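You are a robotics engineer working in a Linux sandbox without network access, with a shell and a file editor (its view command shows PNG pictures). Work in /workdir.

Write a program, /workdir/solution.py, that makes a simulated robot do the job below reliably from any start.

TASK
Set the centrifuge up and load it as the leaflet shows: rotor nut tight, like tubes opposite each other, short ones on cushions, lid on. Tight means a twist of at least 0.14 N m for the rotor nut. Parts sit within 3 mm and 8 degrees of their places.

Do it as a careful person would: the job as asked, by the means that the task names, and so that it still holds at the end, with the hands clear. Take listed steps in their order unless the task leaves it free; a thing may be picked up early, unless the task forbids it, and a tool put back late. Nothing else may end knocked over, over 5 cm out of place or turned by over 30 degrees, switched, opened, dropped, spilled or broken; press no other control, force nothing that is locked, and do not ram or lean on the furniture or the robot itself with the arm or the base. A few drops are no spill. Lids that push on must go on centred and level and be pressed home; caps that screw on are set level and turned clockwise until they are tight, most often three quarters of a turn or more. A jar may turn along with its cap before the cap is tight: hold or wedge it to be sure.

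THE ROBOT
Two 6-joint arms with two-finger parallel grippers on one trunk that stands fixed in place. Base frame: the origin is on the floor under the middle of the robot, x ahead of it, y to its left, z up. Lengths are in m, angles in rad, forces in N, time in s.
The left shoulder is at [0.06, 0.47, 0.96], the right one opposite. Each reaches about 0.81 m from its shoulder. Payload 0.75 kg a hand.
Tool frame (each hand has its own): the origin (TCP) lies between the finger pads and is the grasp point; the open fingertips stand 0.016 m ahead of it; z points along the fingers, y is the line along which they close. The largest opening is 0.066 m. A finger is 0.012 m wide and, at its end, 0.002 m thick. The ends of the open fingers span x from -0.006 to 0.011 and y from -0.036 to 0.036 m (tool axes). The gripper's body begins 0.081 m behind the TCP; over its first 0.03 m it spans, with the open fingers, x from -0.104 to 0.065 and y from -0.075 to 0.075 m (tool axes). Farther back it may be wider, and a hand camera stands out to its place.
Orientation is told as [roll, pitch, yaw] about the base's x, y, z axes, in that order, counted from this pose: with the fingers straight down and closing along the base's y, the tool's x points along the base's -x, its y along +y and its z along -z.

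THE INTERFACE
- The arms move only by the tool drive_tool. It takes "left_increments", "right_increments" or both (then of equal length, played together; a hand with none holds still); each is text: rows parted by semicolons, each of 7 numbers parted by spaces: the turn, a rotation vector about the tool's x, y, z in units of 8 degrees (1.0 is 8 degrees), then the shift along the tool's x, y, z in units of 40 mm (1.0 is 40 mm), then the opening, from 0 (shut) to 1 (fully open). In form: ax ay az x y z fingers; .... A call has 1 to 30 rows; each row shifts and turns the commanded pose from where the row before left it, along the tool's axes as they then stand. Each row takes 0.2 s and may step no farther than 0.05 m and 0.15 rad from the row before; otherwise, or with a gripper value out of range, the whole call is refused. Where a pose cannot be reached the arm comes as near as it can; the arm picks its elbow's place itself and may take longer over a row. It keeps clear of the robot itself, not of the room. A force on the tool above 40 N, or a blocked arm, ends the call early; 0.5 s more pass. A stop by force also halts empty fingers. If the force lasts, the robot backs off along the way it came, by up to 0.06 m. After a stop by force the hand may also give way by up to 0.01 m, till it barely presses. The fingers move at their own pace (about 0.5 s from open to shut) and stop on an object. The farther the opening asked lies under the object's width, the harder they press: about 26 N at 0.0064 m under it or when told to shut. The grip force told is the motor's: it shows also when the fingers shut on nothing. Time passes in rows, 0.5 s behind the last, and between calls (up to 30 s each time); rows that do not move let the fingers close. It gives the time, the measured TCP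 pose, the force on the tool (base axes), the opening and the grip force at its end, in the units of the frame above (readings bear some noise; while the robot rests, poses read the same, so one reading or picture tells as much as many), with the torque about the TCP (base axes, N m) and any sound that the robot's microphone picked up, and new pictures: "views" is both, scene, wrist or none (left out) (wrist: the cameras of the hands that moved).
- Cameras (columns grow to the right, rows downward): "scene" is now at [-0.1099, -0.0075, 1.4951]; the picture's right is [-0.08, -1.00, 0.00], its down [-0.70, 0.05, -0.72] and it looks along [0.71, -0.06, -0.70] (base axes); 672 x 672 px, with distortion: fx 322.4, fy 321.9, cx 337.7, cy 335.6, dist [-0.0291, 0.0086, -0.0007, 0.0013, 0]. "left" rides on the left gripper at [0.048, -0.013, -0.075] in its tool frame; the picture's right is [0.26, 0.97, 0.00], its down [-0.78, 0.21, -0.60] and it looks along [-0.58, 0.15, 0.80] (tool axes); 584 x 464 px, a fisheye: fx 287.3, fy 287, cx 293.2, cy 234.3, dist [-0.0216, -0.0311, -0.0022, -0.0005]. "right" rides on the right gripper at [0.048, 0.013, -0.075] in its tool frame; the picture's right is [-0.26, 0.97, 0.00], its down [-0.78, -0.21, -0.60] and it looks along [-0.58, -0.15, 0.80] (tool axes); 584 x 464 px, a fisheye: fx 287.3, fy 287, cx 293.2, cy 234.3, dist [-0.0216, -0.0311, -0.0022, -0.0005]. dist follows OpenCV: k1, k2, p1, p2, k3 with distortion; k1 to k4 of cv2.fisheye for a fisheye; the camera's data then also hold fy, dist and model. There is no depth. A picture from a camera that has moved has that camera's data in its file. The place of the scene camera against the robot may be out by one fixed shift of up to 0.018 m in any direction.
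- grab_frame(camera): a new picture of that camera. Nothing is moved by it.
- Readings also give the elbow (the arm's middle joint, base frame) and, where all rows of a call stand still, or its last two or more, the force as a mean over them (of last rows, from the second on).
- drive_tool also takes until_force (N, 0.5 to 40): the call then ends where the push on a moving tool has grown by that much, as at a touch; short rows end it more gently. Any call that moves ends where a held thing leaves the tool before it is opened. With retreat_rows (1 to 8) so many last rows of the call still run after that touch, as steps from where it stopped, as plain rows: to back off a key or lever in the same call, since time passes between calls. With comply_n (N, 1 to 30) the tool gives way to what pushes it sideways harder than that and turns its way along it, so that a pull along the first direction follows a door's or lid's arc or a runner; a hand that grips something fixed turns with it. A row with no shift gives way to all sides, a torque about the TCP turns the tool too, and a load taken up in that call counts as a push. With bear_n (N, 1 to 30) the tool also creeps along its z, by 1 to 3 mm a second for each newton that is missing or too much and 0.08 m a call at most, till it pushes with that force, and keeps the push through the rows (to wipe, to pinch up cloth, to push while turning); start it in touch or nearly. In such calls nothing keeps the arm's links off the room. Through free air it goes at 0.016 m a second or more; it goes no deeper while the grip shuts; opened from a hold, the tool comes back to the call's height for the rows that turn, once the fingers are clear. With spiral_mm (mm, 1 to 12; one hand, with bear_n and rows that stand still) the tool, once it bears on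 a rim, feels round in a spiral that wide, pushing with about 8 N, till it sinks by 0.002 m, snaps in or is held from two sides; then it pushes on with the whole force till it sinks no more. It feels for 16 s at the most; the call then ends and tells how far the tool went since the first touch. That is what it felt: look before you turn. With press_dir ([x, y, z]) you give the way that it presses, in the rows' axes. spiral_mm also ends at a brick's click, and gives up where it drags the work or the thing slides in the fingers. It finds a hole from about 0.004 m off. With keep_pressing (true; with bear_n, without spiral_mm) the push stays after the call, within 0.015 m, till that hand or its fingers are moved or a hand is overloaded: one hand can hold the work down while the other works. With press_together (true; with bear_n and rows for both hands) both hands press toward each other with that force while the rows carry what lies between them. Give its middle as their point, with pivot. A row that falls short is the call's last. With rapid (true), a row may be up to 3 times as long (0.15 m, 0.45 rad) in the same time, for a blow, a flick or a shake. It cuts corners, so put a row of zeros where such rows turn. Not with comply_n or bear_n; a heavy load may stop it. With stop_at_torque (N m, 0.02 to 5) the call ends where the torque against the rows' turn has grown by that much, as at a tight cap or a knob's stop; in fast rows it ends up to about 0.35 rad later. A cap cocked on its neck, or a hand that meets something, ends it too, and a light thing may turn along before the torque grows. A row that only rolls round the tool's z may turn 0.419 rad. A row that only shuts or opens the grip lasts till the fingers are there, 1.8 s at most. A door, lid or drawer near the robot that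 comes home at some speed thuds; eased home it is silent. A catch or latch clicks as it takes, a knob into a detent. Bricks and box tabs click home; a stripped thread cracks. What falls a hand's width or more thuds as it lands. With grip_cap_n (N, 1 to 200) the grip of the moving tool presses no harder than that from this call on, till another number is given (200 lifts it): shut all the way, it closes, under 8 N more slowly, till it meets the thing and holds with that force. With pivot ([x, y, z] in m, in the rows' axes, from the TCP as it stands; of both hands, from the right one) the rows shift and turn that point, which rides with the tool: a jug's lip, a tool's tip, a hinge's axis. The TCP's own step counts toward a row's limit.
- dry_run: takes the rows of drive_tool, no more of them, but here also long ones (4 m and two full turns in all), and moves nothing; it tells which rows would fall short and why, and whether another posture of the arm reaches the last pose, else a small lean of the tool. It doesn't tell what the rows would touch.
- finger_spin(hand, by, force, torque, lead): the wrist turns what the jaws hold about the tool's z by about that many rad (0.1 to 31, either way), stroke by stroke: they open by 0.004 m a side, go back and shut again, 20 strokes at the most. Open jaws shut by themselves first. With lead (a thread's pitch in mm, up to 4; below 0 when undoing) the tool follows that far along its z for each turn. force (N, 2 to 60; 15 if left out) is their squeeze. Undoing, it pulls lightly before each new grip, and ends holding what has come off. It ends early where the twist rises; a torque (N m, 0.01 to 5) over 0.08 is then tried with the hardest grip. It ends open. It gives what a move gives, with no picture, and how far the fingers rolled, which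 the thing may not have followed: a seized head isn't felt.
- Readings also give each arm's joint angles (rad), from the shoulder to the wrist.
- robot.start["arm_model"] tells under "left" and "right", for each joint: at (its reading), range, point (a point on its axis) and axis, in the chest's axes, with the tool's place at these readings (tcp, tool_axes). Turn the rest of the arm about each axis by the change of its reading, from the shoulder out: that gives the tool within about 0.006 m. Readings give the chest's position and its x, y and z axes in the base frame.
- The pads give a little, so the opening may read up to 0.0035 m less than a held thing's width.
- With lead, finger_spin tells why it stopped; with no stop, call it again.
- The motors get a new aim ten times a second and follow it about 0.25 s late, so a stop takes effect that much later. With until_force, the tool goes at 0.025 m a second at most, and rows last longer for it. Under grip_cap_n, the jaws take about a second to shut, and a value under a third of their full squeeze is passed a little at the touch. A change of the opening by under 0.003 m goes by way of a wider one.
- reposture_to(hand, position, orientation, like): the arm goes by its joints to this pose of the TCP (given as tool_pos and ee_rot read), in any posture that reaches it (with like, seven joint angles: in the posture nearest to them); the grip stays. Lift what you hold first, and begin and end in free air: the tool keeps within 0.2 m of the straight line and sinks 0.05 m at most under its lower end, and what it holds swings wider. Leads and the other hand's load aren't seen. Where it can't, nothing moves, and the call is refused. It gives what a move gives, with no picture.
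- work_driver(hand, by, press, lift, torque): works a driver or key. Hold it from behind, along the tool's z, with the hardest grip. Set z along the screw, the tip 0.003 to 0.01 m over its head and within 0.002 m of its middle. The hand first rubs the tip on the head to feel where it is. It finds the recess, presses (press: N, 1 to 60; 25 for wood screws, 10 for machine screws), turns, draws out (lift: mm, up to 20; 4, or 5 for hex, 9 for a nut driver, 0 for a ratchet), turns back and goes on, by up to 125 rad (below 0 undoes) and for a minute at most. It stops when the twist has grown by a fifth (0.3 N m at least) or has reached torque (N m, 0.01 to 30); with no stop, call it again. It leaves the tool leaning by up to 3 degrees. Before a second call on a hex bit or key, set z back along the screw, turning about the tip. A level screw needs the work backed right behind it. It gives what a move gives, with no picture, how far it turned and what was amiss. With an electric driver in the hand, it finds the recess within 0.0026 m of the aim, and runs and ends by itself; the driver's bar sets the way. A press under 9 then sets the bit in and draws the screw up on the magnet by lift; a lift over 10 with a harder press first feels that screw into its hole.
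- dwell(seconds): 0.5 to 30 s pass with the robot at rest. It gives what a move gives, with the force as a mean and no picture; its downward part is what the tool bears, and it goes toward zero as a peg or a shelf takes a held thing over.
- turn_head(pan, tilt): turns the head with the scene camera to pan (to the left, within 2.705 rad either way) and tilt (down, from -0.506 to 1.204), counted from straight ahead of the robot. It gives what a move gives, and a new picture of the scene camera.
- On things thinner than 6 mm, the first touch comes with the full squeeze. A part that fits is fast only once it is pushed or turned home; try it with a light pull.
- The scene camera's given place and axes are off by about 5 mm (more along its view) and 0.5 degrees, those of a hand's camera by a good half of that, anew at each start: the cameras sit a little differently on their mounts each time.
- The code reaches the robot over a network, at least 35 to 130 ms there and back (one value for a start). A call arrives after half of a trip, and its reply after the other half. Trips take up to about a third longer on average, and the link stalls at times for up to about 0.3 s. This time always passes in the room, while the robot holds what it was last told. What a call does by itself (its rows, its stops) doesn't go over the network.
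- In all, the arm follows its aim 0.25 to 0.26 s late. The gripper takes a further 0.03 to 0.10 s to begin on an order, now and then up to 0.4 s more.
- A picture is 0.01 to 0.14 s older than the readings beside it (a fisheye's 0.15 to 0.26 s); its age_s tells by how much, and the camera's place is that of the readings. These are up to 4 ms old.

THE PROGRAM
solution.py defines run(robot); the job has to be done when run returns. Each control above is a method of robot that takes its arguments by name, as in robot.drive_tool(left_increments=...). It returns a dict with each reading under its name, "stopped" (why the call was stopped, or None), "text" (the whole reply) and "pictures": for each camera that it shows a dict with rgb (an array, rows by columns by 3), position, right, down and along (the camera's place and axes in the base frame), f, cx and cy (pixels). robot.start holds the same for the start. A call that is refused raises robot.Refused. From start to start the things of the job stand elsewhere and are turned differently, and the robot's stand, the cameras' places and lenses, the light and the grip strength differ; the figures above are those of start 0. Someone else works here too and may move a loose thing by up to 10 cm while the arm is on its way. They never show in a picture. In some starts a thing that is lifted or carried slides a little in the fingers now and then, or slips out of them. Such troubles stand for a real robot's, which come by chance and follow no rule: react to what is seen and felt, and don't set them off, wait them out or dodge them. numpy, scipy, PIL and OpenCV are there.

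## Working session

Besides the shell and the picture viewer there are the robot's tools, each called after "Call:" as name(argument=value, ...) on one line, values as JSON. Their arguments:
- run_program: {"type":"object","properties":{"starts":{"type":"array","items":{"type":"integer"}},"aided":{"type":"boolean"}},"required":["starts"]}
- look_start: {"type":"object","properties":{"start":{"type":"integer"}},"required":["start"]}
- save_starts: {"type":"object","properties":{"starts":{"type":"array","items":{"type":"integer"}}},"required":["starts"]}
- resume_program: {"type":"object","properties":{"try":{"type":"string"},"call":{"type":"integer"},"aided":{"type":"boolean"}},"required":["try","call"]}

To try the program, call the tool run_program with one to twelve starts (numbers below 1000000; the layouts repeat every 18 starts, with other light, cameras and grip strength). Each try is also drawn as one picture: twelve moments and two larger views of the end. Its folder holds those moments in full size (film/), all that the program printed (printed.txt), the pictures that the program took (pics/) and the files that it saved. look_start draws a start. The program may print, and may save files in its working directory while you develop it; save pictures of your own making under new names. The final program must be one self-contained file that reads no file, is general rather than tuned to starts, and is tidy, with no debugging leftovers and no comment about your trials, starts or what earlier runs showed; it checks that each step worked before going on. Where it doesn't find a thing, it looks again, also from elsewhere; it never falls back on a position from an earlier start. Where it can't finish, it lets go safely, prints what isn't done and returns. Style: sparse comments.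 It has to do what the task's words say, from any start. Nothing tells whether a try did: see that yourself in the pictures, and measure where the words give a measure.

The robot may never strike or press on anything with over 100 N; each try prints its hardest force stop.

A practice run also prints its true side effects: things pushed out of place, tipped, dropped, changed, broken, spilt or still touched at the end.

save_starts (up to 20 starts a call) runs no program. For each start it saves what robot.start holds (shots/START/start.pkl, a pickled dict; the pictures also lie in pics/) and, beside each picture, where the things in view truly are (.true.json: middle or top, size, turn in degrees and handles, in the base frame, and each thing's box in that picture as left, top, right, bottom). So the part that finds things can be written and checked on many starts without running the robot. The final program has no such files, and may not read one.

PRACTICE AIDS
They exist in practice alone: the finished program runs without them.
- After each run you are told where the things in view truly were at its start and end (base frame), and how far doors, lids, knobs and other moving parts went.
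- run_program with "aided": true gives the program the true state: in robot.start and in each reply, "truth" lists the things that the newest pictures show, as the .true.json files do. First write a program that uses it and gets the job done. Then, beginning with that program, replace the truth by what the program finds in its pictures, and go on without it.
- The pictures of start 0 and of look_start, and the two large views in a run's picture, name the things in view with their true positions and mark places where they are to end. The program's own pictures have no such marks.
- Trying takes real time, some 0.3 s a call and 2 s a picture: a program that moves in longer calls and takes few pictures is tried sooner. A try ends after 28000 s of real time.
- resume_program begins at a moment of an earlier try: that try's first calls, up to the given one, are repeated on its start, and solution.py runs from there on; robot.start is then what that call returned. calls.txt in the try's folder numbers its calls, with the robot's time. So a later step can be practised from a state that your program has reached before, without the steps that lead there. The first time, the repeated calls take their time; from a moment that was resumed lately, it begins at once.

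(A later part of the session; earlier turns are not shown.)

```bash
cd /workdir; ls; wc -l src/*.py dev/*.py; cat mk.sh lg.sh; cat src/p1_geom.py src/p2_vision.py
```

```text
__pycache__
dev
lg.sh
mk.sh
pics
runs
shots
solution.py
src
start0
v
   137 src/p1_geom.py
   258 src/p2_vision.py
   214 src/p3_things.py
   170 src/p4_arm.py
   114 src/p5_bench.py
   127 src/p6_plan.py
   190 src/p7_see.py
   196 src/p8_job.py
    26 dev/a1.py
     9 dev/a2.py
    20 dev/a3.py
    11 dev/a4.py
    19 dev/a5.py
    49 dev/a6.py
     3 dev/a7.py
    37 dev/a8.py
    22 dev/bun.py
    61 dev/bun2.py
    18 dev/cfit.py
    95 dev/d0.py
    38 dev/dbg.py
    26 dev/e1.py
    39 dev/e2.py
    37 dev/e3.py
    35 dev/e4.py
    30 dev/ffit.py
    19 dev/ffit2.py
    19 dev/ffit3.py
    27 dev/ffit4.py
    78 dev/fit0.py
   107 dev/fit1.py
    22 dev/h1.py
    24 dev/h2.py
    17 dev/j2.py
    37 dev/j3.py
    16 dev/j4.py
     9 dev/j5.py
    18 dev/j6.py
     5 dev/j7.py
     8 dev/j8.py
     8 dev/j9.py
    18 dev/jl.py
     9 dev/k1.py
    19 dev/k2.py
    46 dev/kfit.py
    18 dev/kfit2.py
    22 dev/kfit3.py
    16 dev/kin0.py
    24 dev/l10.py
    15 dev/l8.py
     9 dev/l9.py
    21 dev/lay.py
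     2 dev/ld.py
    30 dev/lib0.py
    15 dev/mont.py
    73 dev/rec.py
    21 dev/rfit.py
     6 dev/sh.py
    11 dev/sv.py
    26 dev/t1.py
     3 dev/t2.py
     5 dev/t3.py
    49 dev/vis0.py
    37 dev/x1.py
    79 dev/x2.py
    56 dev/x3.py
    23 dev/x4.py
    26 dev/x5.py
    22 dev/x6.py
    32 dev/x7.py
     5 dev/x8.py
    43 dev/x9.py
  3176 total
#!/bin/bash
cd /workdir; cat src/p*.py dev/dbg.py dev/rec.py $@ > solution.py; python3 -m py_compile solution.py && python3 -m pyflakes solution.py 2>/dev/null | head
#!/bin/bash
d=${1:-$(ls -d /workdir/runs/[0-9]* | tail -1 | xargs basename)}; grep -v '^\(left\|right\|chest\|head\)' /workdir/runs/$d/log.txt | cut -c1-${W:-200}
"""Sets up and loads a bench centrifuge with two arms and their hand cameras.

Poses are 4x4 matrices in the base frame. A part's origin is the middle of its foot, its z runs up its axis.
"""
import copy
import itertools

import cv2
import numpy as np
from scipy.optimize import least_squares
from scipy.spatial.distance import cdist
from scipy.spatial.transform import Rotation

MM = 0.001
DEG = np.pi / 180
TABLE = 0.74
UP = np.array([0.0, 0.0, 1.0])


class Trouble(Exception):
    """A step that did not work out."""


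# ---------------------------------------------------------------- poses

def move(x, y=None, z=None):
    v = np.asarray(x, float) if y is None else np.stack(np.broadcast_arrays(x, y, z), -1)
    T = np.tile(np.eye(4), v.shape[:-1] + (1, 1))
    T[..., :3, 3] = v
    return T


def turn(i, j, angle):
    T = np.tile(np.eye(4), np.shape(angle) + (1, 1))
    T[..., i, i] = T[..., j, j] = np.cos(angle)
    T[..., j, i] = np.sin(angle)
    T[..., i, j] = -T[..., j, i]
    return T


def rx(angle):
    return turn(1, 2, angle)


def ry(angle):
    return turn(2, 0, angle)


def rz(angle):
    return turn(0, 1, angle)


def inv(T):
    return np.linalg.inv(T)


def pos(T):
    return T[..., :3, 3]


def axis(T):
    return T[..., :3, 2]


def norm(v):
    return np.linalg.norm(v, axis=-1)


def unit(v):
    return np.asarray(v, float) / (norm(v)[..., None] + 1e-12)


def wrap(angle, period=2 * np.pi):
    return (angle + period / 2) % period - period / 2


def carry(T, points):
    return np.asarray(points, float) @ np.swapaxes(T[..., :3, :3], -1, -2) + (T[..., None, :3, 3] if T.ndim > 2 else pos(T))


def twist(v):
    T = move(v[3:])
    T[:3, :3] = cv2.Rodrigues(np.array(v[:3], float))[0]
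    return T


def untwist(T):
    return np.concatenate([Rotation.from_matrix(T[..., :3, :3]).as_rotvec(), pos(T)], -1)


def heading(T):
    return np.arctan2(T[1, 0], T[0, 0])


def along(point, direction):
    """The pose at a point with its z along a direction and its y level."""
    d = unit(direction)
    return move(point) @ rz(np.arctan2(d[1], d[0])) @ ry(np.arccos(np.clip(d[2], -1, 1)))


def aim(azimuth, tilt):
    """Fingers pointing down, then tilted toward an azimuth; the hand camera is on the low side."""
    return rz(azimuth) @ ry(np.pi - np.asarray(tilt, float))


# ---------------------------------------------------------------- kinematics

SHOULDER = {'left': np.array([0.06, 0.47, 0.96]), 'right': np.array([0.06, -0.47, 0.96])}
MIRROR = {'left': -1, 'right': 1}
UPPER, FORE, HAND = np.array([0.05955, 0, 0.3]), 0.3, 0.1997
CRANK = np.arctan2(UPPER[0], UPPER[2])
LOW = np.array([-2.9, -1.7, CRANK + 0.1, -2.9, 0.15, -2.93])
HIGH = np.array([2.9, 1.18, 2.9, 2.9, 2.15, 2.93])


def forward(side, q):
    m, q = MIRROR[side], np.moveaxis(np.asarray(q, float), -1, 0)
    return (move(SHOULDER[side]) @ rz(m * q[0]) @ ry(q[1]) @ move(UPPER) @ ry(q[2]) @ move(0, 0, FORE)
            @ rz(m * q[3]) @ ry(q[4]) @ rz(m * q[5]) @ move(0, 0, HAND))


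def inverse(side, T):
    """Joint angles for a pose; out of reach, the elbow's angle goes on falling below its limit."""
    m, upper = MIRROR[side], norm(UPPER)
    d = pos(T) - HAND * axis(T) - SHOULDER[side]
    c = (norm(d) ** 2 - upper ** 2 - FORE ** 2) / (2 * upper * FORE)
    bend = np.arccos(np.clip(c, -1, 1))
    pan = np.arctan2(d[..., 1], d[..., 0])
    lift = (np.arctan2(norm(d[..., :2]), d[..., 2]) - CRANK
            - np.arctan2(FORE * np.sin(bend), upper + FORE * np.cos(bend)))
    W = ry(-lift - bend - CRANK) @ rz(-pan) @ T
    return np.stack([m * pan, lift, bend + CRANK - 5 * np.maximum(c - 1, 0), m * np.arctan2(W[..., 1, 2], W[..., 0, 2]),
                     np.arccos(np.clip(W[..., 2, 2], -1, 1)), m * np.arctan2(W[..., 2, 1], -W[..., 2, 0])], -1)


def slack(q):
    return np.minimum(q - LOW, HIGH - q).min(-1)


# ---------------------------------------------------------------- outlines
# An outline has a row for each point: place, direction of travel, and the mix of log colours that is higher on its left.

ANY, DARK = np.zeros(3), np.full(3, -1 / 3)
RED, BLUE, ORANGE = np.array([1, -1, 0]), np.array([-0.5, -0.5, 1]), np.array([1, 0, -1])
YELLOW, PURPLE, GREEN = np.array([0.5, 0.5, -1]), np.array([0.5, -1, 0.5]), np.array([-0.5, 1, -0.5])


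def hoop(radius, z, count, colour):
    a = np.arange(count) * 2 * np.pi / count
    c, s, o = np.cos(a), np.sin(a), np.zeros(count)
    return np.column_stack([radius * c, radius * s, o + z, -s, c, o, np.tile(colour, (count, 1))])


def line(a, b, count, colour):
    a, b, t = np.array(a, float), np.array(b, float), (np.arange(count)[:, None] + 0.5) / count
    return np.column_stack([a + t * (b - a), np.tile([*unit(b - a), *colour], (count, 1))])


def placed(T, outline):
    return np.column_stack([carry(T, outline[:, :3]), outline[:, 3:6] @ T[:3, :3].T, outline[:, 6:]])


def behind(points, eye, radius, z0, z1):
    """Which points an upright cylinder at the origin hides from the eye."""
    P = points[:, :3]
    d = eye - P
    t = (np.array([[z0], [z1]]) - P[:, 2]) / np.where(abs(d[:, 2]) < 1e-9, 1e-9, d[:, 2])
    first, last = np.clip(t.min(0), 0, 1), np.clip(t.max(0), 0, 1)
    nearest = np.clip(-(P[:, :2] * d[:, :2]).sum(1) / ((d[:, :2] ** 2).sum(1) + 1e-12), first, last)
    return (last > first) & (norm(P[:, :2] + nearest[:, None] * d[:, :2]) < radius)


def seen_through(points, eye, radius, z):
    P = points[:, :3]
    crossing = P + ((z - P[:, 2]) / (eye[2] - P[:, 2]))[:, None] * (eye - P)
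    return norm(crossing[:, :2]) < radius


def cylinder(eye, radius, z0, z1, colour):
    count = int(np.clip(radius / 0.0004, 20, 60))
    top, foot = hoop(radius, z1, count, colour), hoop(radius, z0, count, colour)
    foot[:, 3:6] *= -1
    rims = []
    for rim, faces_eye in ((top, eye[2] > z1), (foot, eye[2] < z0)):
        rim[:, 3:6] *= 1 if faces_eye else -1
        rims.append(rim[(rim[:, :2] @ eye[:2] < radius ** 2) == faces_eye])
    away = norm(eye[:2])
    if away > 1.3 * radius:
        for sign, za, zb in ((1, z0, z1), (-1, z1, z0)):
            a = np.arctan2(eye[1], eye[0]) + sign * np.arccos(radius / away)
            x, y = radius * np.cos(a), radius * np.sin(a)
            rims.append(line([x, y, za], [x, y, zb], int((z1 - z0) / 0.003) + 2, colour))
    return np.vstack(rims)


def stack(cylinders, marks=()):
    """The outline of cylinders on one axis, with rings marked on their top faces."""
    def outline(eye):
        found = []
        for i, piece in enumerate(cylinders):
            E = cylinder(eye, *piece)
            for radius, z0, z1, _ in cylinders[:i] + cylinders[i + 1:]:
                E = E[~behind(E, eye, radius + 0.3 * MM, z0 - 0.3 * MM, z1 + 0.3 * MM)]
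            found.append(E)
        found += [hoop(radius, z, 20, colour) for radius, z, colour in marks if eye[2] - z > 0.35 * norm(eye)]
        return np.vstack(found)
    return outline


# ---------------------------------------------------------------- pictures

class Blob:
    """The middle and the half axes of a convex patch in a picture."""

    def __init__(self, points):
        m = cv2.moments(cv2.convexHull(np.asarray(points, np.float32)))
        self.area = m['m00'] + 1e-9
        self.middle = np.array([m['m10'], m['m01']]) / self.area
        values, vectors = np.linalg.eigh(np.array([[m['mu20'], m['mu11']], [m['mu11'], m['mu02']]]) / self.area)
        self.axes = vectors * (2 * np.sqrt(abs(values))) @ vectors.T


class View:
    def __init__(self, picture, white=1.0):
        self.rgb = cv2.GaussianBlur(picture['rgb'].astype(np.float32) / np.float32(white), (0, 0), 0.7)
        self.size = np.array(self.rgb.shape[1::-1])
        self.fisheye, self.k = picture['model'] == 'fisheye', np.array(picture['dist'], float)
        self.f, self.c = np.array([picture['f'], picture['fy']]), np.array([picture['cx'], picture['cy']])
        u, _, vt = np.linalg.svd(np.column_stack([picture['right'], picture['down'], picture['along']]))
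        self.T = move(picture['position'])
        self.T[:3, :3] = u @ vt
        self.blind = np.ones(self.rgb.shape[:2], np.uint8)
        self.blind[3:-3, 3:-3] = 0
        if self.fisheye:
            rows, columns = np.indices(self.blind.shape)
            self.blind[np.hypot(columns - self.c[0], rows - self.c[1]) > 280] = 1
        self.slopes, self.patches = None, {}

    def lens(self, X):
        k = self.k
        if self.fisheye:
            r = np.hypot(X[..., 0], X[..., 1]) + 1e-12
            t = np.minimum(np.arctan2(r, X[..., 2]), 1.3)
            return X[..., :2] * (t * np.polyval([*k[::-1], 1], t * t) / r)[..., None] * self.f + self.c
        x, y = np.moveaxis(np.clip(X[..., :2] / np.maximum(X[..., 2:], 1e-3), -2, 2), -1, 0)
        r2 = x * x + y * y
        d = np.polyval([k[4], k[1], k[0], 1], r2)
        return np.stack([x * d + 2 * k[2] * x * y + k[3] * (r2 + 2 * x * x),
                         y * d + 2 * k[3] * x * y + k[2] * (r2 + 2 * y * y)], -1) * self.f + self.c

    def project(self, points):
        return self.lens((points - pos(self.T)) @ self.T[:3, :3])

    def ray(self, uv):
        m = (np.asarray(uv, float) - self.c) / self.f
        guess = m.copy()
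        for _ in range(10):
            r = norm(guess)[..., None] + 1e-12
            X = np.concatenate([guess * np.sin(r) / r, np.cos(r)] if self.fisheye else [guess, r * 0 + 1], -1)
            guess = guess + m - (self.lens(X) - self.c) / self.f
        return unit(X) @ self.T[:3, :3].T

    def on_level(self, uv, z):
        d = self.ray(uv)
        return pos(self.T) + d * ((z - self.T[2, 3]) / np.minimum(d[..., 2:], -1e-3))

    def at(self, image, uv):
        i = np.clip(np.rint(uv).astype(int), 0, self.size - 1)
        return image[i[..., 1], i[..., 0]]

    def paint(self, image, hulls, grow=0):
        for points in hulls:
            hull = cv2.convexHull(np.rint(self.project(points) * 8).astype(np.int32))
            cv2.fillConvexPoly(image, hull, 1, shift=3)
            if grow:
                cv2.polylines(image, [hull], True, 1, 2 * grow + 1, shift=3)
        return image

    def mask(self, hue):
        """Where the picture has a hue (in degrees from red toward blue) or, for None, is black."""
        log = np.log(self.rgb + 14)
        strength, angle = cv2.cartToPolar(log[..., 0] - log[..., 1], log[..., 2] - log[..., 1])
        if hue is None:
            grey, width = cv2.max(cv2.max(self.rgb[..., 0], self.rgb[..., 1]), self.rgb[..., 2]), 31 if self.fisheye else 7
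            around = cv2.morphologyEx(cv2.resize(grey, None, fx=0.25, fy=0.25), cv2.MORPH_CLOSE, np.ones((width, width)))
            grey = grey / np.clip(cv2.resize(around, tuple(self.size)), 1, 170)
            found = (grey < 0.5) & (strength < 0.3) & (self.blind == 0)
            labels = cv2.connectedComponents(found.astype(np.uint8))[1]
            return (np.bincount(labels[found & (grey < 0.36)], minlength=labels.max() + 1) > 1)[labels]
        return (np.cos(angle - hue * DEG) > np.cos(22 * DEG)) & (strength > (0.42 if hue > 90 else 0.27)) & (self.blind == 0)

    def blobs(self, hue):
        if hue not in self.patches:
            contours = cv2.findContours(self.mask(hue).astype(np.uint8), cv2.RETR_LIST, cv2.CHAIN_APPROX_SIMPLE)[0]
            self.patches[hue] = [Blob((c + [[0.4, 0], [-0.4, 0], [0, 0.4], [0, -0.4]]).reshape(-1, 2))
                                 for c in contours if cv2.contourArea(c, True) < -5]
        return self.patches[hue]

    def normals(self, E):
        uv = self.project(E[:, :3])
        t = unit(self.project(E[:, :3] + 1e-4 * E[:, 3:6]) - uv)
        return uv, np.column_stack([-t[:, 1], t[:, 0]])

    def outline(self, shape, T):
        E = placed(T, shape(carry(inv(T), pos(self.T))))
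        return E[self.at(self.blind, self.project(E[:, :3])) == 0]

    def without(self, hulls):
        """The same picture, blind where some things stand in the way."""
        view = copy.copy(self)
        view.blind, view.slopes, view.patches = self.paint(self.blind.copy(), hulls, 2), None, {}
        return view

    def snap(self, uv, normal, colour, span):
        """The offset along each normal to the nearest strong edge of the right kind, and whether there is one."""
        s = np.arange(-span - 2.5, span + 2.51, 0.5)
        where = (uv[:, None] + s[:, None] * normal[:, None]).astype(np.float32)
        rgb = cv2.remap(self.rgb, where, None, cv2.INTER_CUBIC, borderMode=cv2.BORDER_REPLICATE)
        log = np.log(np.maximum(rgb, 0) + 14)
        fall, s, i = log[:, :-2] - log[:, 2:], s[1:-1], np.arange(len(uv))
        fall = np.where(colour.any(1)[:, None], (fall * colour[:, None]).sum(2), abs(fall).mean(2))
        peak, inner = np.zeros_like(fall), fall[:, 3:-3]
        peak[:, 3:-3] = inner * ((inner >= fall[:, 4:-2]) & (inner >= fall[:, 2:-4]))
        j = np.clip((np.minimum(peak, 0.2) * np.exp(-0.75 * (s / span) ** 2)).argmax(1), 3, len(s) - 4)
        strong, steep = peak[i, j] > 0.03, norm(rgb[:, 2:] - rgb[:, :-2])
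        j += np.stack([steep[i, j + k] for k in range(-2, 3)]).argmax(0) - 2
        a, b, c = steep[i, j - 1], steep[i, j], steep[i, j + 1]
        offset = s[j] + 0.5 * np.clip(0.5 * (a - c) / np.minimum(a - 2 * b + c, -1e-6), -1, 1)
        return offset, strong & (self.at(self.blind, uv + offset[:, None] * normal) == 0)

    def agreement(self, E, motions):
        """How well an outline lies on blurred edges of the picture after each of many rigid motions."""
        if self.slopes is None:
            log = cv2.GaussianBlur(np.log(self.rgb + 14), (0, 0), 2.0 if self.fisheye else 1.2)
            self.slopes = np.stack(np.gradient(log, axis=(1, 0)), 2) * (self.blind == 0)[..., None, None]
        points = carry(motions, E[:, :3])
        uv = self.project(points)
        t = unit(self.project(points + 1e-4 * (carry(motions, E[:, 3:6]) - pos(motions)[:, None])) - uv)
        slope = self.at(self.slopes, uv)
        fall = slope[..., 0, :] * t[..., 1:] - slope[..., 1, :] * t[..., :1]
        fall = np.where(E[:, 6:].any(1), (fall * E[:, 6:]).sum(-1), abs(fall).mean(-1) * 0.6)
        return np.clip(fall, -0.04, 0.06).sum(1)


def grid(*ranges):
    """All twists made of the given values for the three turns and three shifts."""
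    v = np.array(list(itertools.product(*map(np.atleast_1d, ranges))), float)
    T = move(v[:, 3:])
    T[:, :3, :3] = Rotation.from_rotvec(v[:, :3]).as_matrix()
    return T


def steps(reach, step):
    return np.arange(-round(reach / step), round(reach / step) + 1) * step


def search(views, shape, T, twists, about=None):
    about = T if about is None else about
    motions = about @ twists @ inv(about)
    outlines = [view.outline(shape, T) for view in views]
    stride = 1 + sum(map(len, outlines)) // 130 if len(motions) > 2000 else 1
    score = np.concatenate([sum(view.agreement(E[::stride], motions[i:i + 1000]) for view, E in zip(views, outlines))
                            for i in range(0, len(motions), 1000)])
    return motions[score.argmax()] @ T


def fit(views, shape, T, sigma, about=None, spans=(6, 4, 3, 2, 2), prior=None):
    """Moves a shape onto the edges in the pictures. Returns its pose and the share of its outline that was matched."""
    prior = T if prior is None else prior
    about = prior if about is None else about
    sigma, rest = np.maximum(sigma, 1e-6), inv(about) @ prior
    x, matched = untwist(inv(about) @ T @ inv(rest)), 0.0
    for span in spans:
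        T = about @ twist(x) @ rest
        nudges = np.array([about @ twist(x + d) @ rest @ inv(T) for d in 1e-5 * np.eye(6)])
        J, r, visible = [np.zeros((0, 6))], [np.zeros(0)], 0
        for view in views:
            E = view.outline(shape, T)
            if len(E):
                uv, normal = view.normals(E)
                offset, found = view.snap(uv, normal, E[:, 6:], span)
                J.append(((view.project(carry(nudges, E[:, :3])) - uv) * normal).sum(2).T[found] / 1e-5)
                r.append(offset[found])
                visible += len(E)
        J, r, d = np.vstack(J), np.concatenate(r), np.zeros(6)
        for k in range(6):
            w = 4 / (1 + ((J @ d - r) / max(0.7, span / (1 + k / 2))) ** 2) ** 2
            d = np.linalg.solve(J.T @ (J * w[:, None]) + np.diag(sigma ** -2), J.T @ (w * r) - x / sigma ** 2)
        x = x + d
        matched = (abs(J @ d - r) < 1).sum() / max(visible, 15)
    return about @ twist(x) @ rest, matched


def spread(turns, shifts):
    return np.concatenate([np.broadcast_to(turns, 3) * DEG, np.broadcast_to(shifts, 3) * MM])
```

```bash
cd /workdir; cat src/p3_things.py src/p4_arm.py
```

```text
# ---------------------------------------------------------------- the hand

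STROKE = 0.066
# Sections of a finger, in mm: z, the span of x, and the span of y counted outward from half the opening.
FINGER = np.array([[16.5, -1, 8.5, -0.6, 1.5], [0, -7, 12, 1, 8.6], [-18, -13.5, 15.5, 2.8, 16.3], [-36, -20, 19, 4.5, 24],
                   [-48, -24.5, 28, 5, 28], [-57, -27, 27, 6, 28], [-81, -22, 22, 6, 28]]) * MM
FINGER_EDGES = np.array([[[-2.2, -0.25, 12.0], [-24.9, 6.0, -50.8]], [[3.05, -0.63, 15.34], [0.09, -0.61, 15.48]],
                         [[15.5, 17.0, -19.4], [8.57, 2.24, 15.2]], [[0.51, 1.87, -7.15], [-14.0, 5.8, -47.5]],
                         [[6.53, 3.76, -23.7], [3.19, 1.79, -5.76]]]) * MM


def finger_outline(eye):
    found = []
    for sign in (1, -1):
        for (a, b), count in zip((FINGER_EDGES + [0, STROKE / 2, 0]) * [1, sign, 1], (20, 5, 16, 14, 10)):
            found.append(line(a, b, count, sign * DARK))
    return np.vstack(found)


def finger_hulls(opening):
    corners = np.array([[[x, y + opening / 2, z] for x in (x0, x1) for y in (y0, y1)] for z, x0, x1, y0, y1 in FINGER])
    return [corners[i:i + 2].reshape(-1, 3) * [1, sign, 1] for i in range(len(FINGER) - 1) for sign in (1, -1)]


def body_boxes(side):
    y = 14.5 * MIRROR[side]
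    return np.array([[[-24, -75, -111], [24, 75, -81]], [[24, y - 12, -98], [67, y + 12, -71]],
                     [[-104, -32, -145], [-50, 32, -103]], [[-50, -24, -145], [34, 24, -111]],
                     [[-36, -36, -235], [36, 36, -145]]]) * MM


def hand_hulls(side, opening):
    return finger_hulls(opening) + [np.array(list(itertools.product(*box.T))) for box in body_boxes(side)]


def hand_points(side, opening):
    """Points on the hand's surface, closer together toward the fingertips."""
    found = []
    for z in np.array([16.5, 11, 4, -4, -13, -23, -34, -46, -58, -70]) * MM:
        x0, x1, y0, y1 = (np.interp(-z, -FINGER[:, 0], column) for column in FINGER.T[1:])
        found += [[x, sign * (y + opening / 2), z] for x in np.linspace(x0, x1, int((x1 - x0) / 0.012) + 3)
                  for y in (y0, y1) for sign in (1, -1)]
    for low, high in body_boxes(side):
        P = np.array(list(itertools.product(*(np.linspace(a, b, int((b - a) / 0.022) + 2) for a, b in zip(low, high)))))
        found += list(P[((P == low) | (P == high)).any(1)])
    return np.array(found)


# ---------------------------------------------------------------- the centrifuge, from its spindle's axis at the table

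DECK, LEDGE, BOWL_FLOOR, BASE_TOP, SHAFT_TOP, STUD_TOP = 0.1007, 0.0944, 0.0308, 0.0418, 0.088, 0.108
RECESS, BOWL, BASE = 0.1052, 0.0969, 0.0236
BODY_MIDDLE, BODY_HALF = np.array([-0.025, 0]), np.array([0.145, 0.12])


def rim_outline(eye):
    recess, ledge = hoop(RECESS, DECK, 90, DARK), hoop(BOWL, LEDGE, 90, DARK)
    return np.vstack([recess[recess[:, :2] @ eye[:2] < 0.9 * RECESS ** 2],
                      ledge[(ledge[:, :2] @ eye[:2] < 0.9 * BOWL ** 2) & seen_through(ledge, eye, RECESS - 2 * MM, DECK)]])


def label_outline(eye):
    corners = [[x, y, DECK] for x, y in ((-0.158, -0.1047), (-0.1184, -0.1047), (-0.1184, 0.1047), (-0.158, 0.1047))]
    return np.vstack([line(corners[i], corners[(i + 1) % 4], (8, 30)[i % 2], DARK) for i in range(4)])


def machine_outline(eye):
    inside = np.vstack([hoop(BOWL, BOWL_FLOOR, 90, -DARK), cylinder(eye, BASE, BOWL_FLOOR, BASE_TOP, DARK)])
    inside = inside[seen_through(inside, eye, RECESS - 2 * MM, DECK) & seen_through(inside, eye, BOWL - 2 * MM, LEDGE)]
    return np.vstack([rim_outline(eye), label_outline(eye), inside])


def machine_gap(P):
    r, z = norm(P[:, :2]), P[:, 2]
    body = box_gap(*(abs(P[:, :2] - BODY_MIDDLE) - BODY_HALF).T, z - DECK)
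    hollow = np.minimum(box_gap(r - BOWL, BOWL_FLOOR - z), box_gap(r - RECESS, LEDGE - z))
    spindle = [box_gap(r - radius, z - top) for radius, top in ((BASE, BASE_TOP), (0.0064, SHAFT_TOP), (0.003, STUD_TOP))]
    return np.min([np.maximum(body, -hollow), *spindle], 0)


# ---------------------------------------------------------------- the leaflet, from the middle of its lower edge

CARD_HALF, CARD_HEIGHT, CARD_LEAN = 0.21, 0.312, ry(20 * DEG)


def leaflet_outline(eye):
    corners = carry(CARD_LEAN, [[0, y * CARD_HALF, z * CARD_HEIGHT] for y, z in ((-1, 0), (-1, 1), (1, 1), (1, 0))])
    return np.vstack([line(corners[i], corners[(i + 1) % 4], 25, ORANGE if i == 3 else -DARK) for i in range(4)])


def leaflet_gap(P):
    x, y, z = (P @ CARD_LEAN[:3, :3]).T
    return box_gap(-x, abs(y) - CARD_HALF, z - CARD_HEIGHT)


# ---------------------------------------------------------------- the rotor, with a hole on its x axis

HUB, HUB_TOP, LEAN = 0.0185, 0.040, 30 * DEG
MOUTH = move(0.0519, 0, 0.0363) @ ry(-LEAN)


def rotor_outline(eye):
    def side(point):
        return point * [1, 0, 1] - [0, point[0] * np.tan(30 * DEG), 0], point + [0, point[0] * np.tan(30 * DEG), 0]

    crest, skirt = carry(MOUTH, [[0.0196, 0, 0], [0.0196, 0, -0.014]])
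    found = [hoop(HUB, HUB_TOP, 36, ANY)]
    for k in range(6):
        facet = rz(k * 60 * DEG)
        local = carry(inv(facet), eye)
        x, _, z = carry(inv(MOUTH), local)
        pieces = [line(*side(np.array([0.0059, 0, HUB_TOP])), 3, ANY)]
        if x > 0.0196:
            pieces.append(line(*side(skirt), 14, BLUE))
        elif z > 0.01:
            pieces.append(line(*side(crest), 14, BLUE))
        if z > 0.35 * norm(local - pos(MOUTH)):
            hole = placed(MOUTH, hoop(0.0102, 0, 24, ANY))
            pieces.append(hole[~behind(hole, local, HUB + MM, 0.02, HUB_TOP)])
        found.append(placed(facet, np.vstack(pieces)))
    return np.vstack(found)


def rotor_gap(P):
    r, z = norm(P[:, :2]), P[:, 2]
    out = np.max(abs(P[:, :2] @ [[1, 0.5, -0.5], [0, 0.866, 0.866]]), 1)
    funnel = np.maximum((z - MOUTH[2, 3] - (out - MOUTH[0, 3]) * np.tan(LEAN)) * np.cos(LEAN), z - 0.046)
    return np.minimum(np.max([funnel, out - 0.076, -z], 0), np.max([r - HUB, z - HUB_TOP, -z], 0))


# ---------------------------------------------------------------- the trays

TRAY_HALF, TRAY_FLOOR, TRAY_RIM, HOLDER_TOP = np.array([0.155, 0.125]), 0.004, 0.010, 0.028
HOLDERS = [move(0.128, y, 0) for y in np.linspace(-0.1, 0.1, 6)]


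def tray_outline(eye):
    corners = [[x * TRAY_HALF[0], y * TRAY_HALF[1], TRAY_RIM] for x, y in ((-1, -1), (1, -1), (1, 1), (-1, 1))]
    return np.vstack([line(corners[i], corners[(i + 1) % 4], 25, ORANGE) for i in range(4)]
                     + [placed(T, hoop(0.01, HOLDER_TOP, 8, ANY)) for T in HOLDERS])


def tray_gap(P):
    rim = box_gap(abs((abs(P[:, :2]) - TRAY_HALF).max(1) + 2 * MM) - 2 * MM, P[:, 2] - TRAY_RIM)
    off = np.hypot(P[:, 0] - HOLDERS[0][0, 3], P[:, 1] - np.clip(P[:, 1] - wrap(P[:, 1] - 0.02, 0.04), -0.1, 0.1))
    return np.minimum(rim, box_gap(off - 0.0133, P[:, 2] - HOLDER_TOP))


def box_gap(*beyond):
    return norm(np.maximum(np.stack(beyond, -1), 0)) + np.minimum(np.max(beyond, 0), 0)


# ---------------------------------------------------------------- the parts

class Kind:
    """A sort of part: cylinders (radius, bottom, top, colour), and where the fingers take it (height, radius)."""

    def __init__(self, name, count, hue, cylinders, grip, marks=(), outline=None, lies=False):
        self.name, self.count, self.hue, self.cylinders, self.lies = name, count, hue, cylinders, lies
        self.grip_height, self.grip_radius = grip
        self.outline = outline or stack(cylinders, marks)
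        self.radius, self.length = max(c[0] for c in cylinders), max(c[2] for c in cylinders)
        self.hulls = [np.vstack([hoop(r, z, 12, ANY)[:, :3] for z in (z0, z1)]) for r, z0, z1, _ in cylinders]
        self.patch = np.vstack([hull for hull, c in zip(self.hulls, cylinders) if c[3].any()])
        self.middle = np.array([0, 0, (self.patch[:, 2].min() + self.patch[:, 2].max()) / 2])

    def gap(self, P):
        if self is ROTOR:
            return rotor_gap(P)
        r, z = norm(P[:, :2]), P[:, 2]
        return np.min([box_gap(r - radius, z - z1, z0 - z) for radius, z0, z1, _ in self.cylinders], 0)


def tube(name, hue, colour, length):
    cylinders = [(0.006, 0.004, length - 0.016, ANY), (0.0079, length - 0.016, length, colour)]
    return Kind(name, 2, hue, cylinders, (length - 0.007, 0.0079), lies=True)


KNOB = [(0.0100, 0.035, 0.0465, ANY), (0.0158, 0.0465, 0.060, DARK)]


def lid_outline(eye):
    rims = np.vstack([hoop(0.1034, 0.035, 70, ANY), hoop(0.1024, 0, 70, ANY)])
    return np.vstack([stack(KNOB)(eye), rims[~behind(rims, eye, 0.018, 0.035, 0.062)]])


RING = Kind('damper ring', 1, -41, [(0.0177, 0, 0.010, ORANGE)], (0.006, 0.0177), [(0.0077, 0.010, ANY)])
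ROTOR = Kind('rotor', 1, 120, [(0.080, 0.032, 0.048, BLUE)], (0.034, HUB), outline=rotor_outline)
NUT = Kind('rotor nut', 1, None, [(0.0141, 0.0035, 0.0165, DARK)], (0.011, 0.0141),
           [(0.0078, 0.0175, ORANGE), (0.0034, 0.0175, DARK)])
SLEEVE = Kind('sleeve', 6, 4, [(0.0087, 0, 0.0585, RED), (0.0116, 0.0585, 0.066, RED)], (0.062, 0.0116),
              [(0.008, 0.066, DARK)], lies=True)
CUSHION = Kind('cushion', 2, None, [(0.0064, 0.0004, 0.0197, DARK)], (0.017, 0.0064), lies=True)
GREEN_TUBE = tube('green tube', -148, GREEN, 0.0627)
PURPLE_TUBE = tube('purple tube', 57, PURPLE, 0.0827)
YELLOW_TUBE = tube('yellow tube', -84, YELLOW, 0.0827)
LID = Kind('lid', 1, None, [(0.1034, 0, 0.035, ANY)] + KNOB, (0.054, 0.0158), outline=lid_outline)
KINDS = [ROTOR, SLEEVE, RING, LID, NUT, YELLOW_TUBE, PURPLE_TUBE, GREEN_TUBE, CUSHION]


class Part:
    def __init__(self, kind, T):
        self.kind, self.T, self.seated = kind, T, False

    def middle(self):
        return carry(self.T, self.kind.middle)

    def lying(self):
        return axis(self.T)[2] < 0.7

    def hulls(self):
        return [carry(self.T, hull) for hull in self.kind.hulls]


# ---------------------------------------------------------------- an arm

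# What the readings miss: joint offsets, the joints' give under gravity, the fingers' place on the wrist, the shoulder's.
ERROR_SPREAD = np.concatenate([[0.04] * 6, [0.03] * 6, spread(0.5, 1.5), [3 * MM] * 3])


def gravity(side, q):
    m = MIRROR[side]
    upper, fore = np.sin(q[..., 1] + CRANK), np.sin(q[..., 1] + q[..., 2])
    elbow = rz(m * q[..., 0]) @ ry(q[..., 1] + q[..., 2])
    moment = np.cross(axis(forward(side, q)), -UP)
    pitch, roll, bend = ((moment * a).sum(-1) for a in (elbow[..., :3, 1], m * axis(elbow), (elbow @ rz(m * q[..., 3]))[..., :3, 1]))
    return np.stack([0 * fore, 0.55 * upper + 0.35 * fore + 0.1 * pitch, 0.75 * fore + 0.25 * pitch, roll, bend, 0 * fore], -1)


def true_pose(side, q, errors):
    return move(errors[18:]) @ forward(side, q + errors[:6] + errors[6:12] * gravity(side, q)) @ twist(errors[12:18])


SAG = np.array([0, -1.9, -0.4, -0.3, -0.3, 0]) * DEG
PLAY = np.array([0.2, 1.1, 0.4, 0.15, 0.22, 0.12]) * DEG


def rates(pose, q):
    """How a pose turns and shifts, in its own axes, with each joint."""
    T = pose(q + 1e-6 * np.eye(7, 6, -1))
    return untwist(inv(T[0]) @ T[1:]).T / 1e-6


class Arm:
    def __init__(self, robot, side):
        self.robot, self.side = robot, side
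        self.errors, self.fix, self.sightings = np.zeros(21), np.eye(4), []
        self.grip, self.held, self.hold, self.white = 1.0, None, None, 1.0
        self.read(robot.start)
        self.order, self.taut = self.q.copy(), np.zeros(6)
        self.told_mount = self.mount = inv(forward(side, self.q)) @ View(robot.start['pictures'][side]).T

    def read(self, reply):
        side, T = self.side, move(reply[self.side + '_tool_pos'])
        T[:3, :3] = Rotation.from_euler('xyz', reply[side + '_ee_rot']).as_matrix()
        q = np.delete(reply[side + '_joint angles'], 2)
        J = rates(lambda q: forward(side, q), q) / spread(0.04, 0.1)[:, None]
        miss = untwist(inv(forward(side, q)) @ T @ ry(np.pi)) / spread(0.04, 0.1)
        self.q = q + np.linalg.solve(J.T @ J + np.eye(6) / (0.04 * DEG) ** 2, J.T @ miss)
        self.opening, self.force = reply[side + '_opening'], np.array(reply[side + '_ft_force'])
        self.torque = np.array(reply[side + '_wrist_torque'])
        if self.held:
            self.held.T = self.pose() @ self.hold

    def pose(self, q=None):
        return self.fix @ true_pose(self.side, self.q if q is None else q, self.errors)

    def joints(self, T):
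        e = self.errors
        q = ideal = inverse(self.side, move(-e[18:]) @ inv(self.fix) @ T @ inv(twist(e[12:18])))
        for _ in range(2):
            q = ideal - e[:6] - e[6:12] * gravity(self.side, q)
        q[..., 2] = np.where(ideal[..., 2] < CRANK + 0.05, np.minimum(q[..., 2], ideal[..., 2]), q[..., 2])
        return q

    def forearm(self, q):
        elbow = move(SHOULDER[self.side]) @ rz(MIRROR[self.side] * q[..., 0]) @ ry(q[..., 1]) @ move(UPPER)
        return carry(elbow @ ry(q[..., 2]), np.linspace([0, 0, 0], [0, 0, FORE], 7))

    def hulls(self):
        cube = np.array(list(itertools.product((-0.035, 0.035), repeat=3)))
        return ([carry(self.pose(), hull) for hull in hand_hulls(self.side, self.opening)]
                + [(self.forearm(self.q)[:, None] + cube).reshape(-1, 3)])

    def look(self):
        view = View(self.robot.grab_frame(camera=self.side)['pictures'][self.side], self.white)
        self.q = inverse(self.side, view.T @ inv(self.told_mount))
        view.T = self.mount
        view.paint(view.blind, finger_hulls(self.opening), 2)
        view.arm, view.T = self, self.pose() @ self.mount
        return view

    def find_mount(self):
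        """Finds the camera's place on the hand from the open fingers' edges."""
        view = View(self.robot.grab_frame(camera=self.side)['pictures'][self.side])
        view.T, shifts = self.told_mount, steps(9 * MM, MM)
        T = search([view], finger_outline, np.eye(4), grid(0, 0, 0, shifts, shifts, shifts))
        T, matched = fit([view], finger_outline, T, spread(0.25, 3), about=view.T, prior=np.eye(4))
        self.mount = inv(T) @ self.told_mount
        return matched

    def send(self, orders, **options):
        """Plays commanded joint angles, one to a row. Returns why the arm stopped early, or None."""
        for first in range(0, len(orders), 30):
            chunk = np.array(orders[first:first + 30])
            T = forward(self.side, np.vstack([self.order, chunk]))
            rows = untwist(inv(T[:-1]) @ T[1:]) / np.repeat([8 * DEG, 0.04], 3)
            text = '; '.join(' '.join('%.6f' % v for v in (*row, self.grip)) for row in rows)
            reply = self.robot.drive_tool(**{self.side + '_increments': text}, **options)
            self.read(reply)
            self.order = chunk[-1]
            if 'out of reach' in reply['text']: note('REACH', [l for l in reply['text'].split('\n') if 'out of reach' in l])  #D
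            if 'sound' in reply['text'] or 'hear' in reply['text']: note('SOUND', [l for l in reply['text'].split('\n') if 'sound' in l or 'hear' in l], [k for k in reply if 'left' not in k and 'right' not in k])  #D
            if reply['stopped']:
                note('stopped', self.side, reply['stopped'])  #D
                self.order, self.taut = self.q.copy(), np.zeros(6)
                return reply['stopped']
        return None

    def reposture(self, q):
        """Gives the arm its command outright."""
        self.order, self.taut = q + SAG * gravity(self.side, q), np.sign(q - self.q)
        T = forward(self.side, self.order) @ ry(np.pi)
        self.read(self.robot.reposture_to(hand=self.side, position=pos(T).tolist(), like=np.insert(q, 2, 0).tolist(),
                                          orientation=Rotation.from_matrix(T[:3, :3]).as_euler('xyz').tolist()))

    def follow(self, path, speed=1.0, **options):
        """Goes through joint angles, easing in and out, and leads each joint by its sag and its friction."""
        orders, taut = [self.order], self.taut
        for a, b in zip([self.q, *path], path):
            moving = abs(b - a) > 0.05 * DEG
            taut, before = np.where(moving, np.sign(b - a), taut), taut
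            lead = SAG * gravity(self.side, b) + taut * PLAY
            orders.append(np.where(moving & (taut != before), a + lead - 0.2 * taut * PLAY, orders[-1]))
            orders.append(np.where(moving, b + lead, orders[-1]))
        fine = np.vstack([orders[0]] + [np.linspace(a, b, 5)[1:] for a, b in zip(orders, orders[1:])])
        T = forward(self.side, fine)
        d = untwist(inv(T[:-1]) @ T[1:])
        effort = np.max([norm(d[:, :3]) / 0.125, norm(d[:, 3:]) / 0.04, abs(np.diff(fine, axis=0)).max(1) / 0.14], 0)
        effort = np.concatenate([[0], np.cumsum(effort / np.tile(np.repeat([1, speed], 4), len(path)) + 1e-9)])
        count = int(np.ceil(effort[-1]))
        pace = np.ones(count) if count < 4 else np.concatenate([[0.4, 0.8], np.ones(count - 2), [0.65, 0.3]])
        marks = np.cumsum(pace) / pace.sum() * effort[-1]
        rows = list(np.column_stack([np.interp(marks, effort, column) for column in fine.T]))
        self.taut = taut
        return self.send(rows + rows[-1:], **options)

    def glide(self, *poses, speed=0.6, **options):
        """Takes the tool along straight lines."""
        way = [self.pose()]
        for T in poses:
            start, step = way[-1], untwist(inv(way[-1]) @ T)
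            way += [start @ twist(step * s) for s in np.linspace(0, 1, int(norm(step[3:]) / 0.02 + norm(step[:3]) / 0.2) + 2)[1:]]
        return self.follow(np.clip(self.joints(np.array(way[1:])), LOW, HIGH), speed, **options)

    def nudge(self, point, goal, leeway):
        """One small step of a frame on the tool toward a goal, with the joints whose friction is least in the way."""
        before, T = self.q, self.pose() @ point
        J = rates(lambda q: self.pose(q) @ point, self.q) / leeway[:, None]
        miss, cost = untwist(inv(T) @ goal) / leeway, np.zeros(6)
        for _ in range(4):
            step = np.linalg.solve(J.T @ J + np.diag(cost + (3 * DEG) ** -2), J.T @ miss)
            slop = PLAY * (1 - np.sign(step) * self.taut)
            cost = 0.1 * (norm(J.T) * slop) ** 2 / (step ** 2 + 1e-8)
        step = 0.85 * step + 0.5 * np.sign(step) * slop * np.clip(abs(step) * norm(J.T) / 0.6, 0, 1)
        self.taut = self.taut + step / PLAY
        stopped = self.send([np.clip(self.order + step, LOW - 0.05, HIGH + 0.05)])
        self.taut = np.clip(self.taut - (self.q - before) / PLAY * (abs(self.taut) < 1), -1, 1)
        return stopped

    def settle(self, point, goal, leeway, stride=0.008):
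        """Nudges a frame on the tool until it is at a goal."""
        for attempt in range(9):
            miss = untwist(inv(goal) @ self.pose() @ point)
            note('   settle', six(twist(miss)), self.force)  #D
            if norm(miss / leeway) < 1.5 + 0.15 * attempt:
                break
            self.nudge(point, goal @ move(0, 0, miss[5] - np.clip(miss[5], -stride, stride)), leeway)

    def jaws(self, opening, **options):
        self.grip = float(np.clip(opening / STROKE, 0, 1))
        return self.send([self.order] * 2, **options)
```

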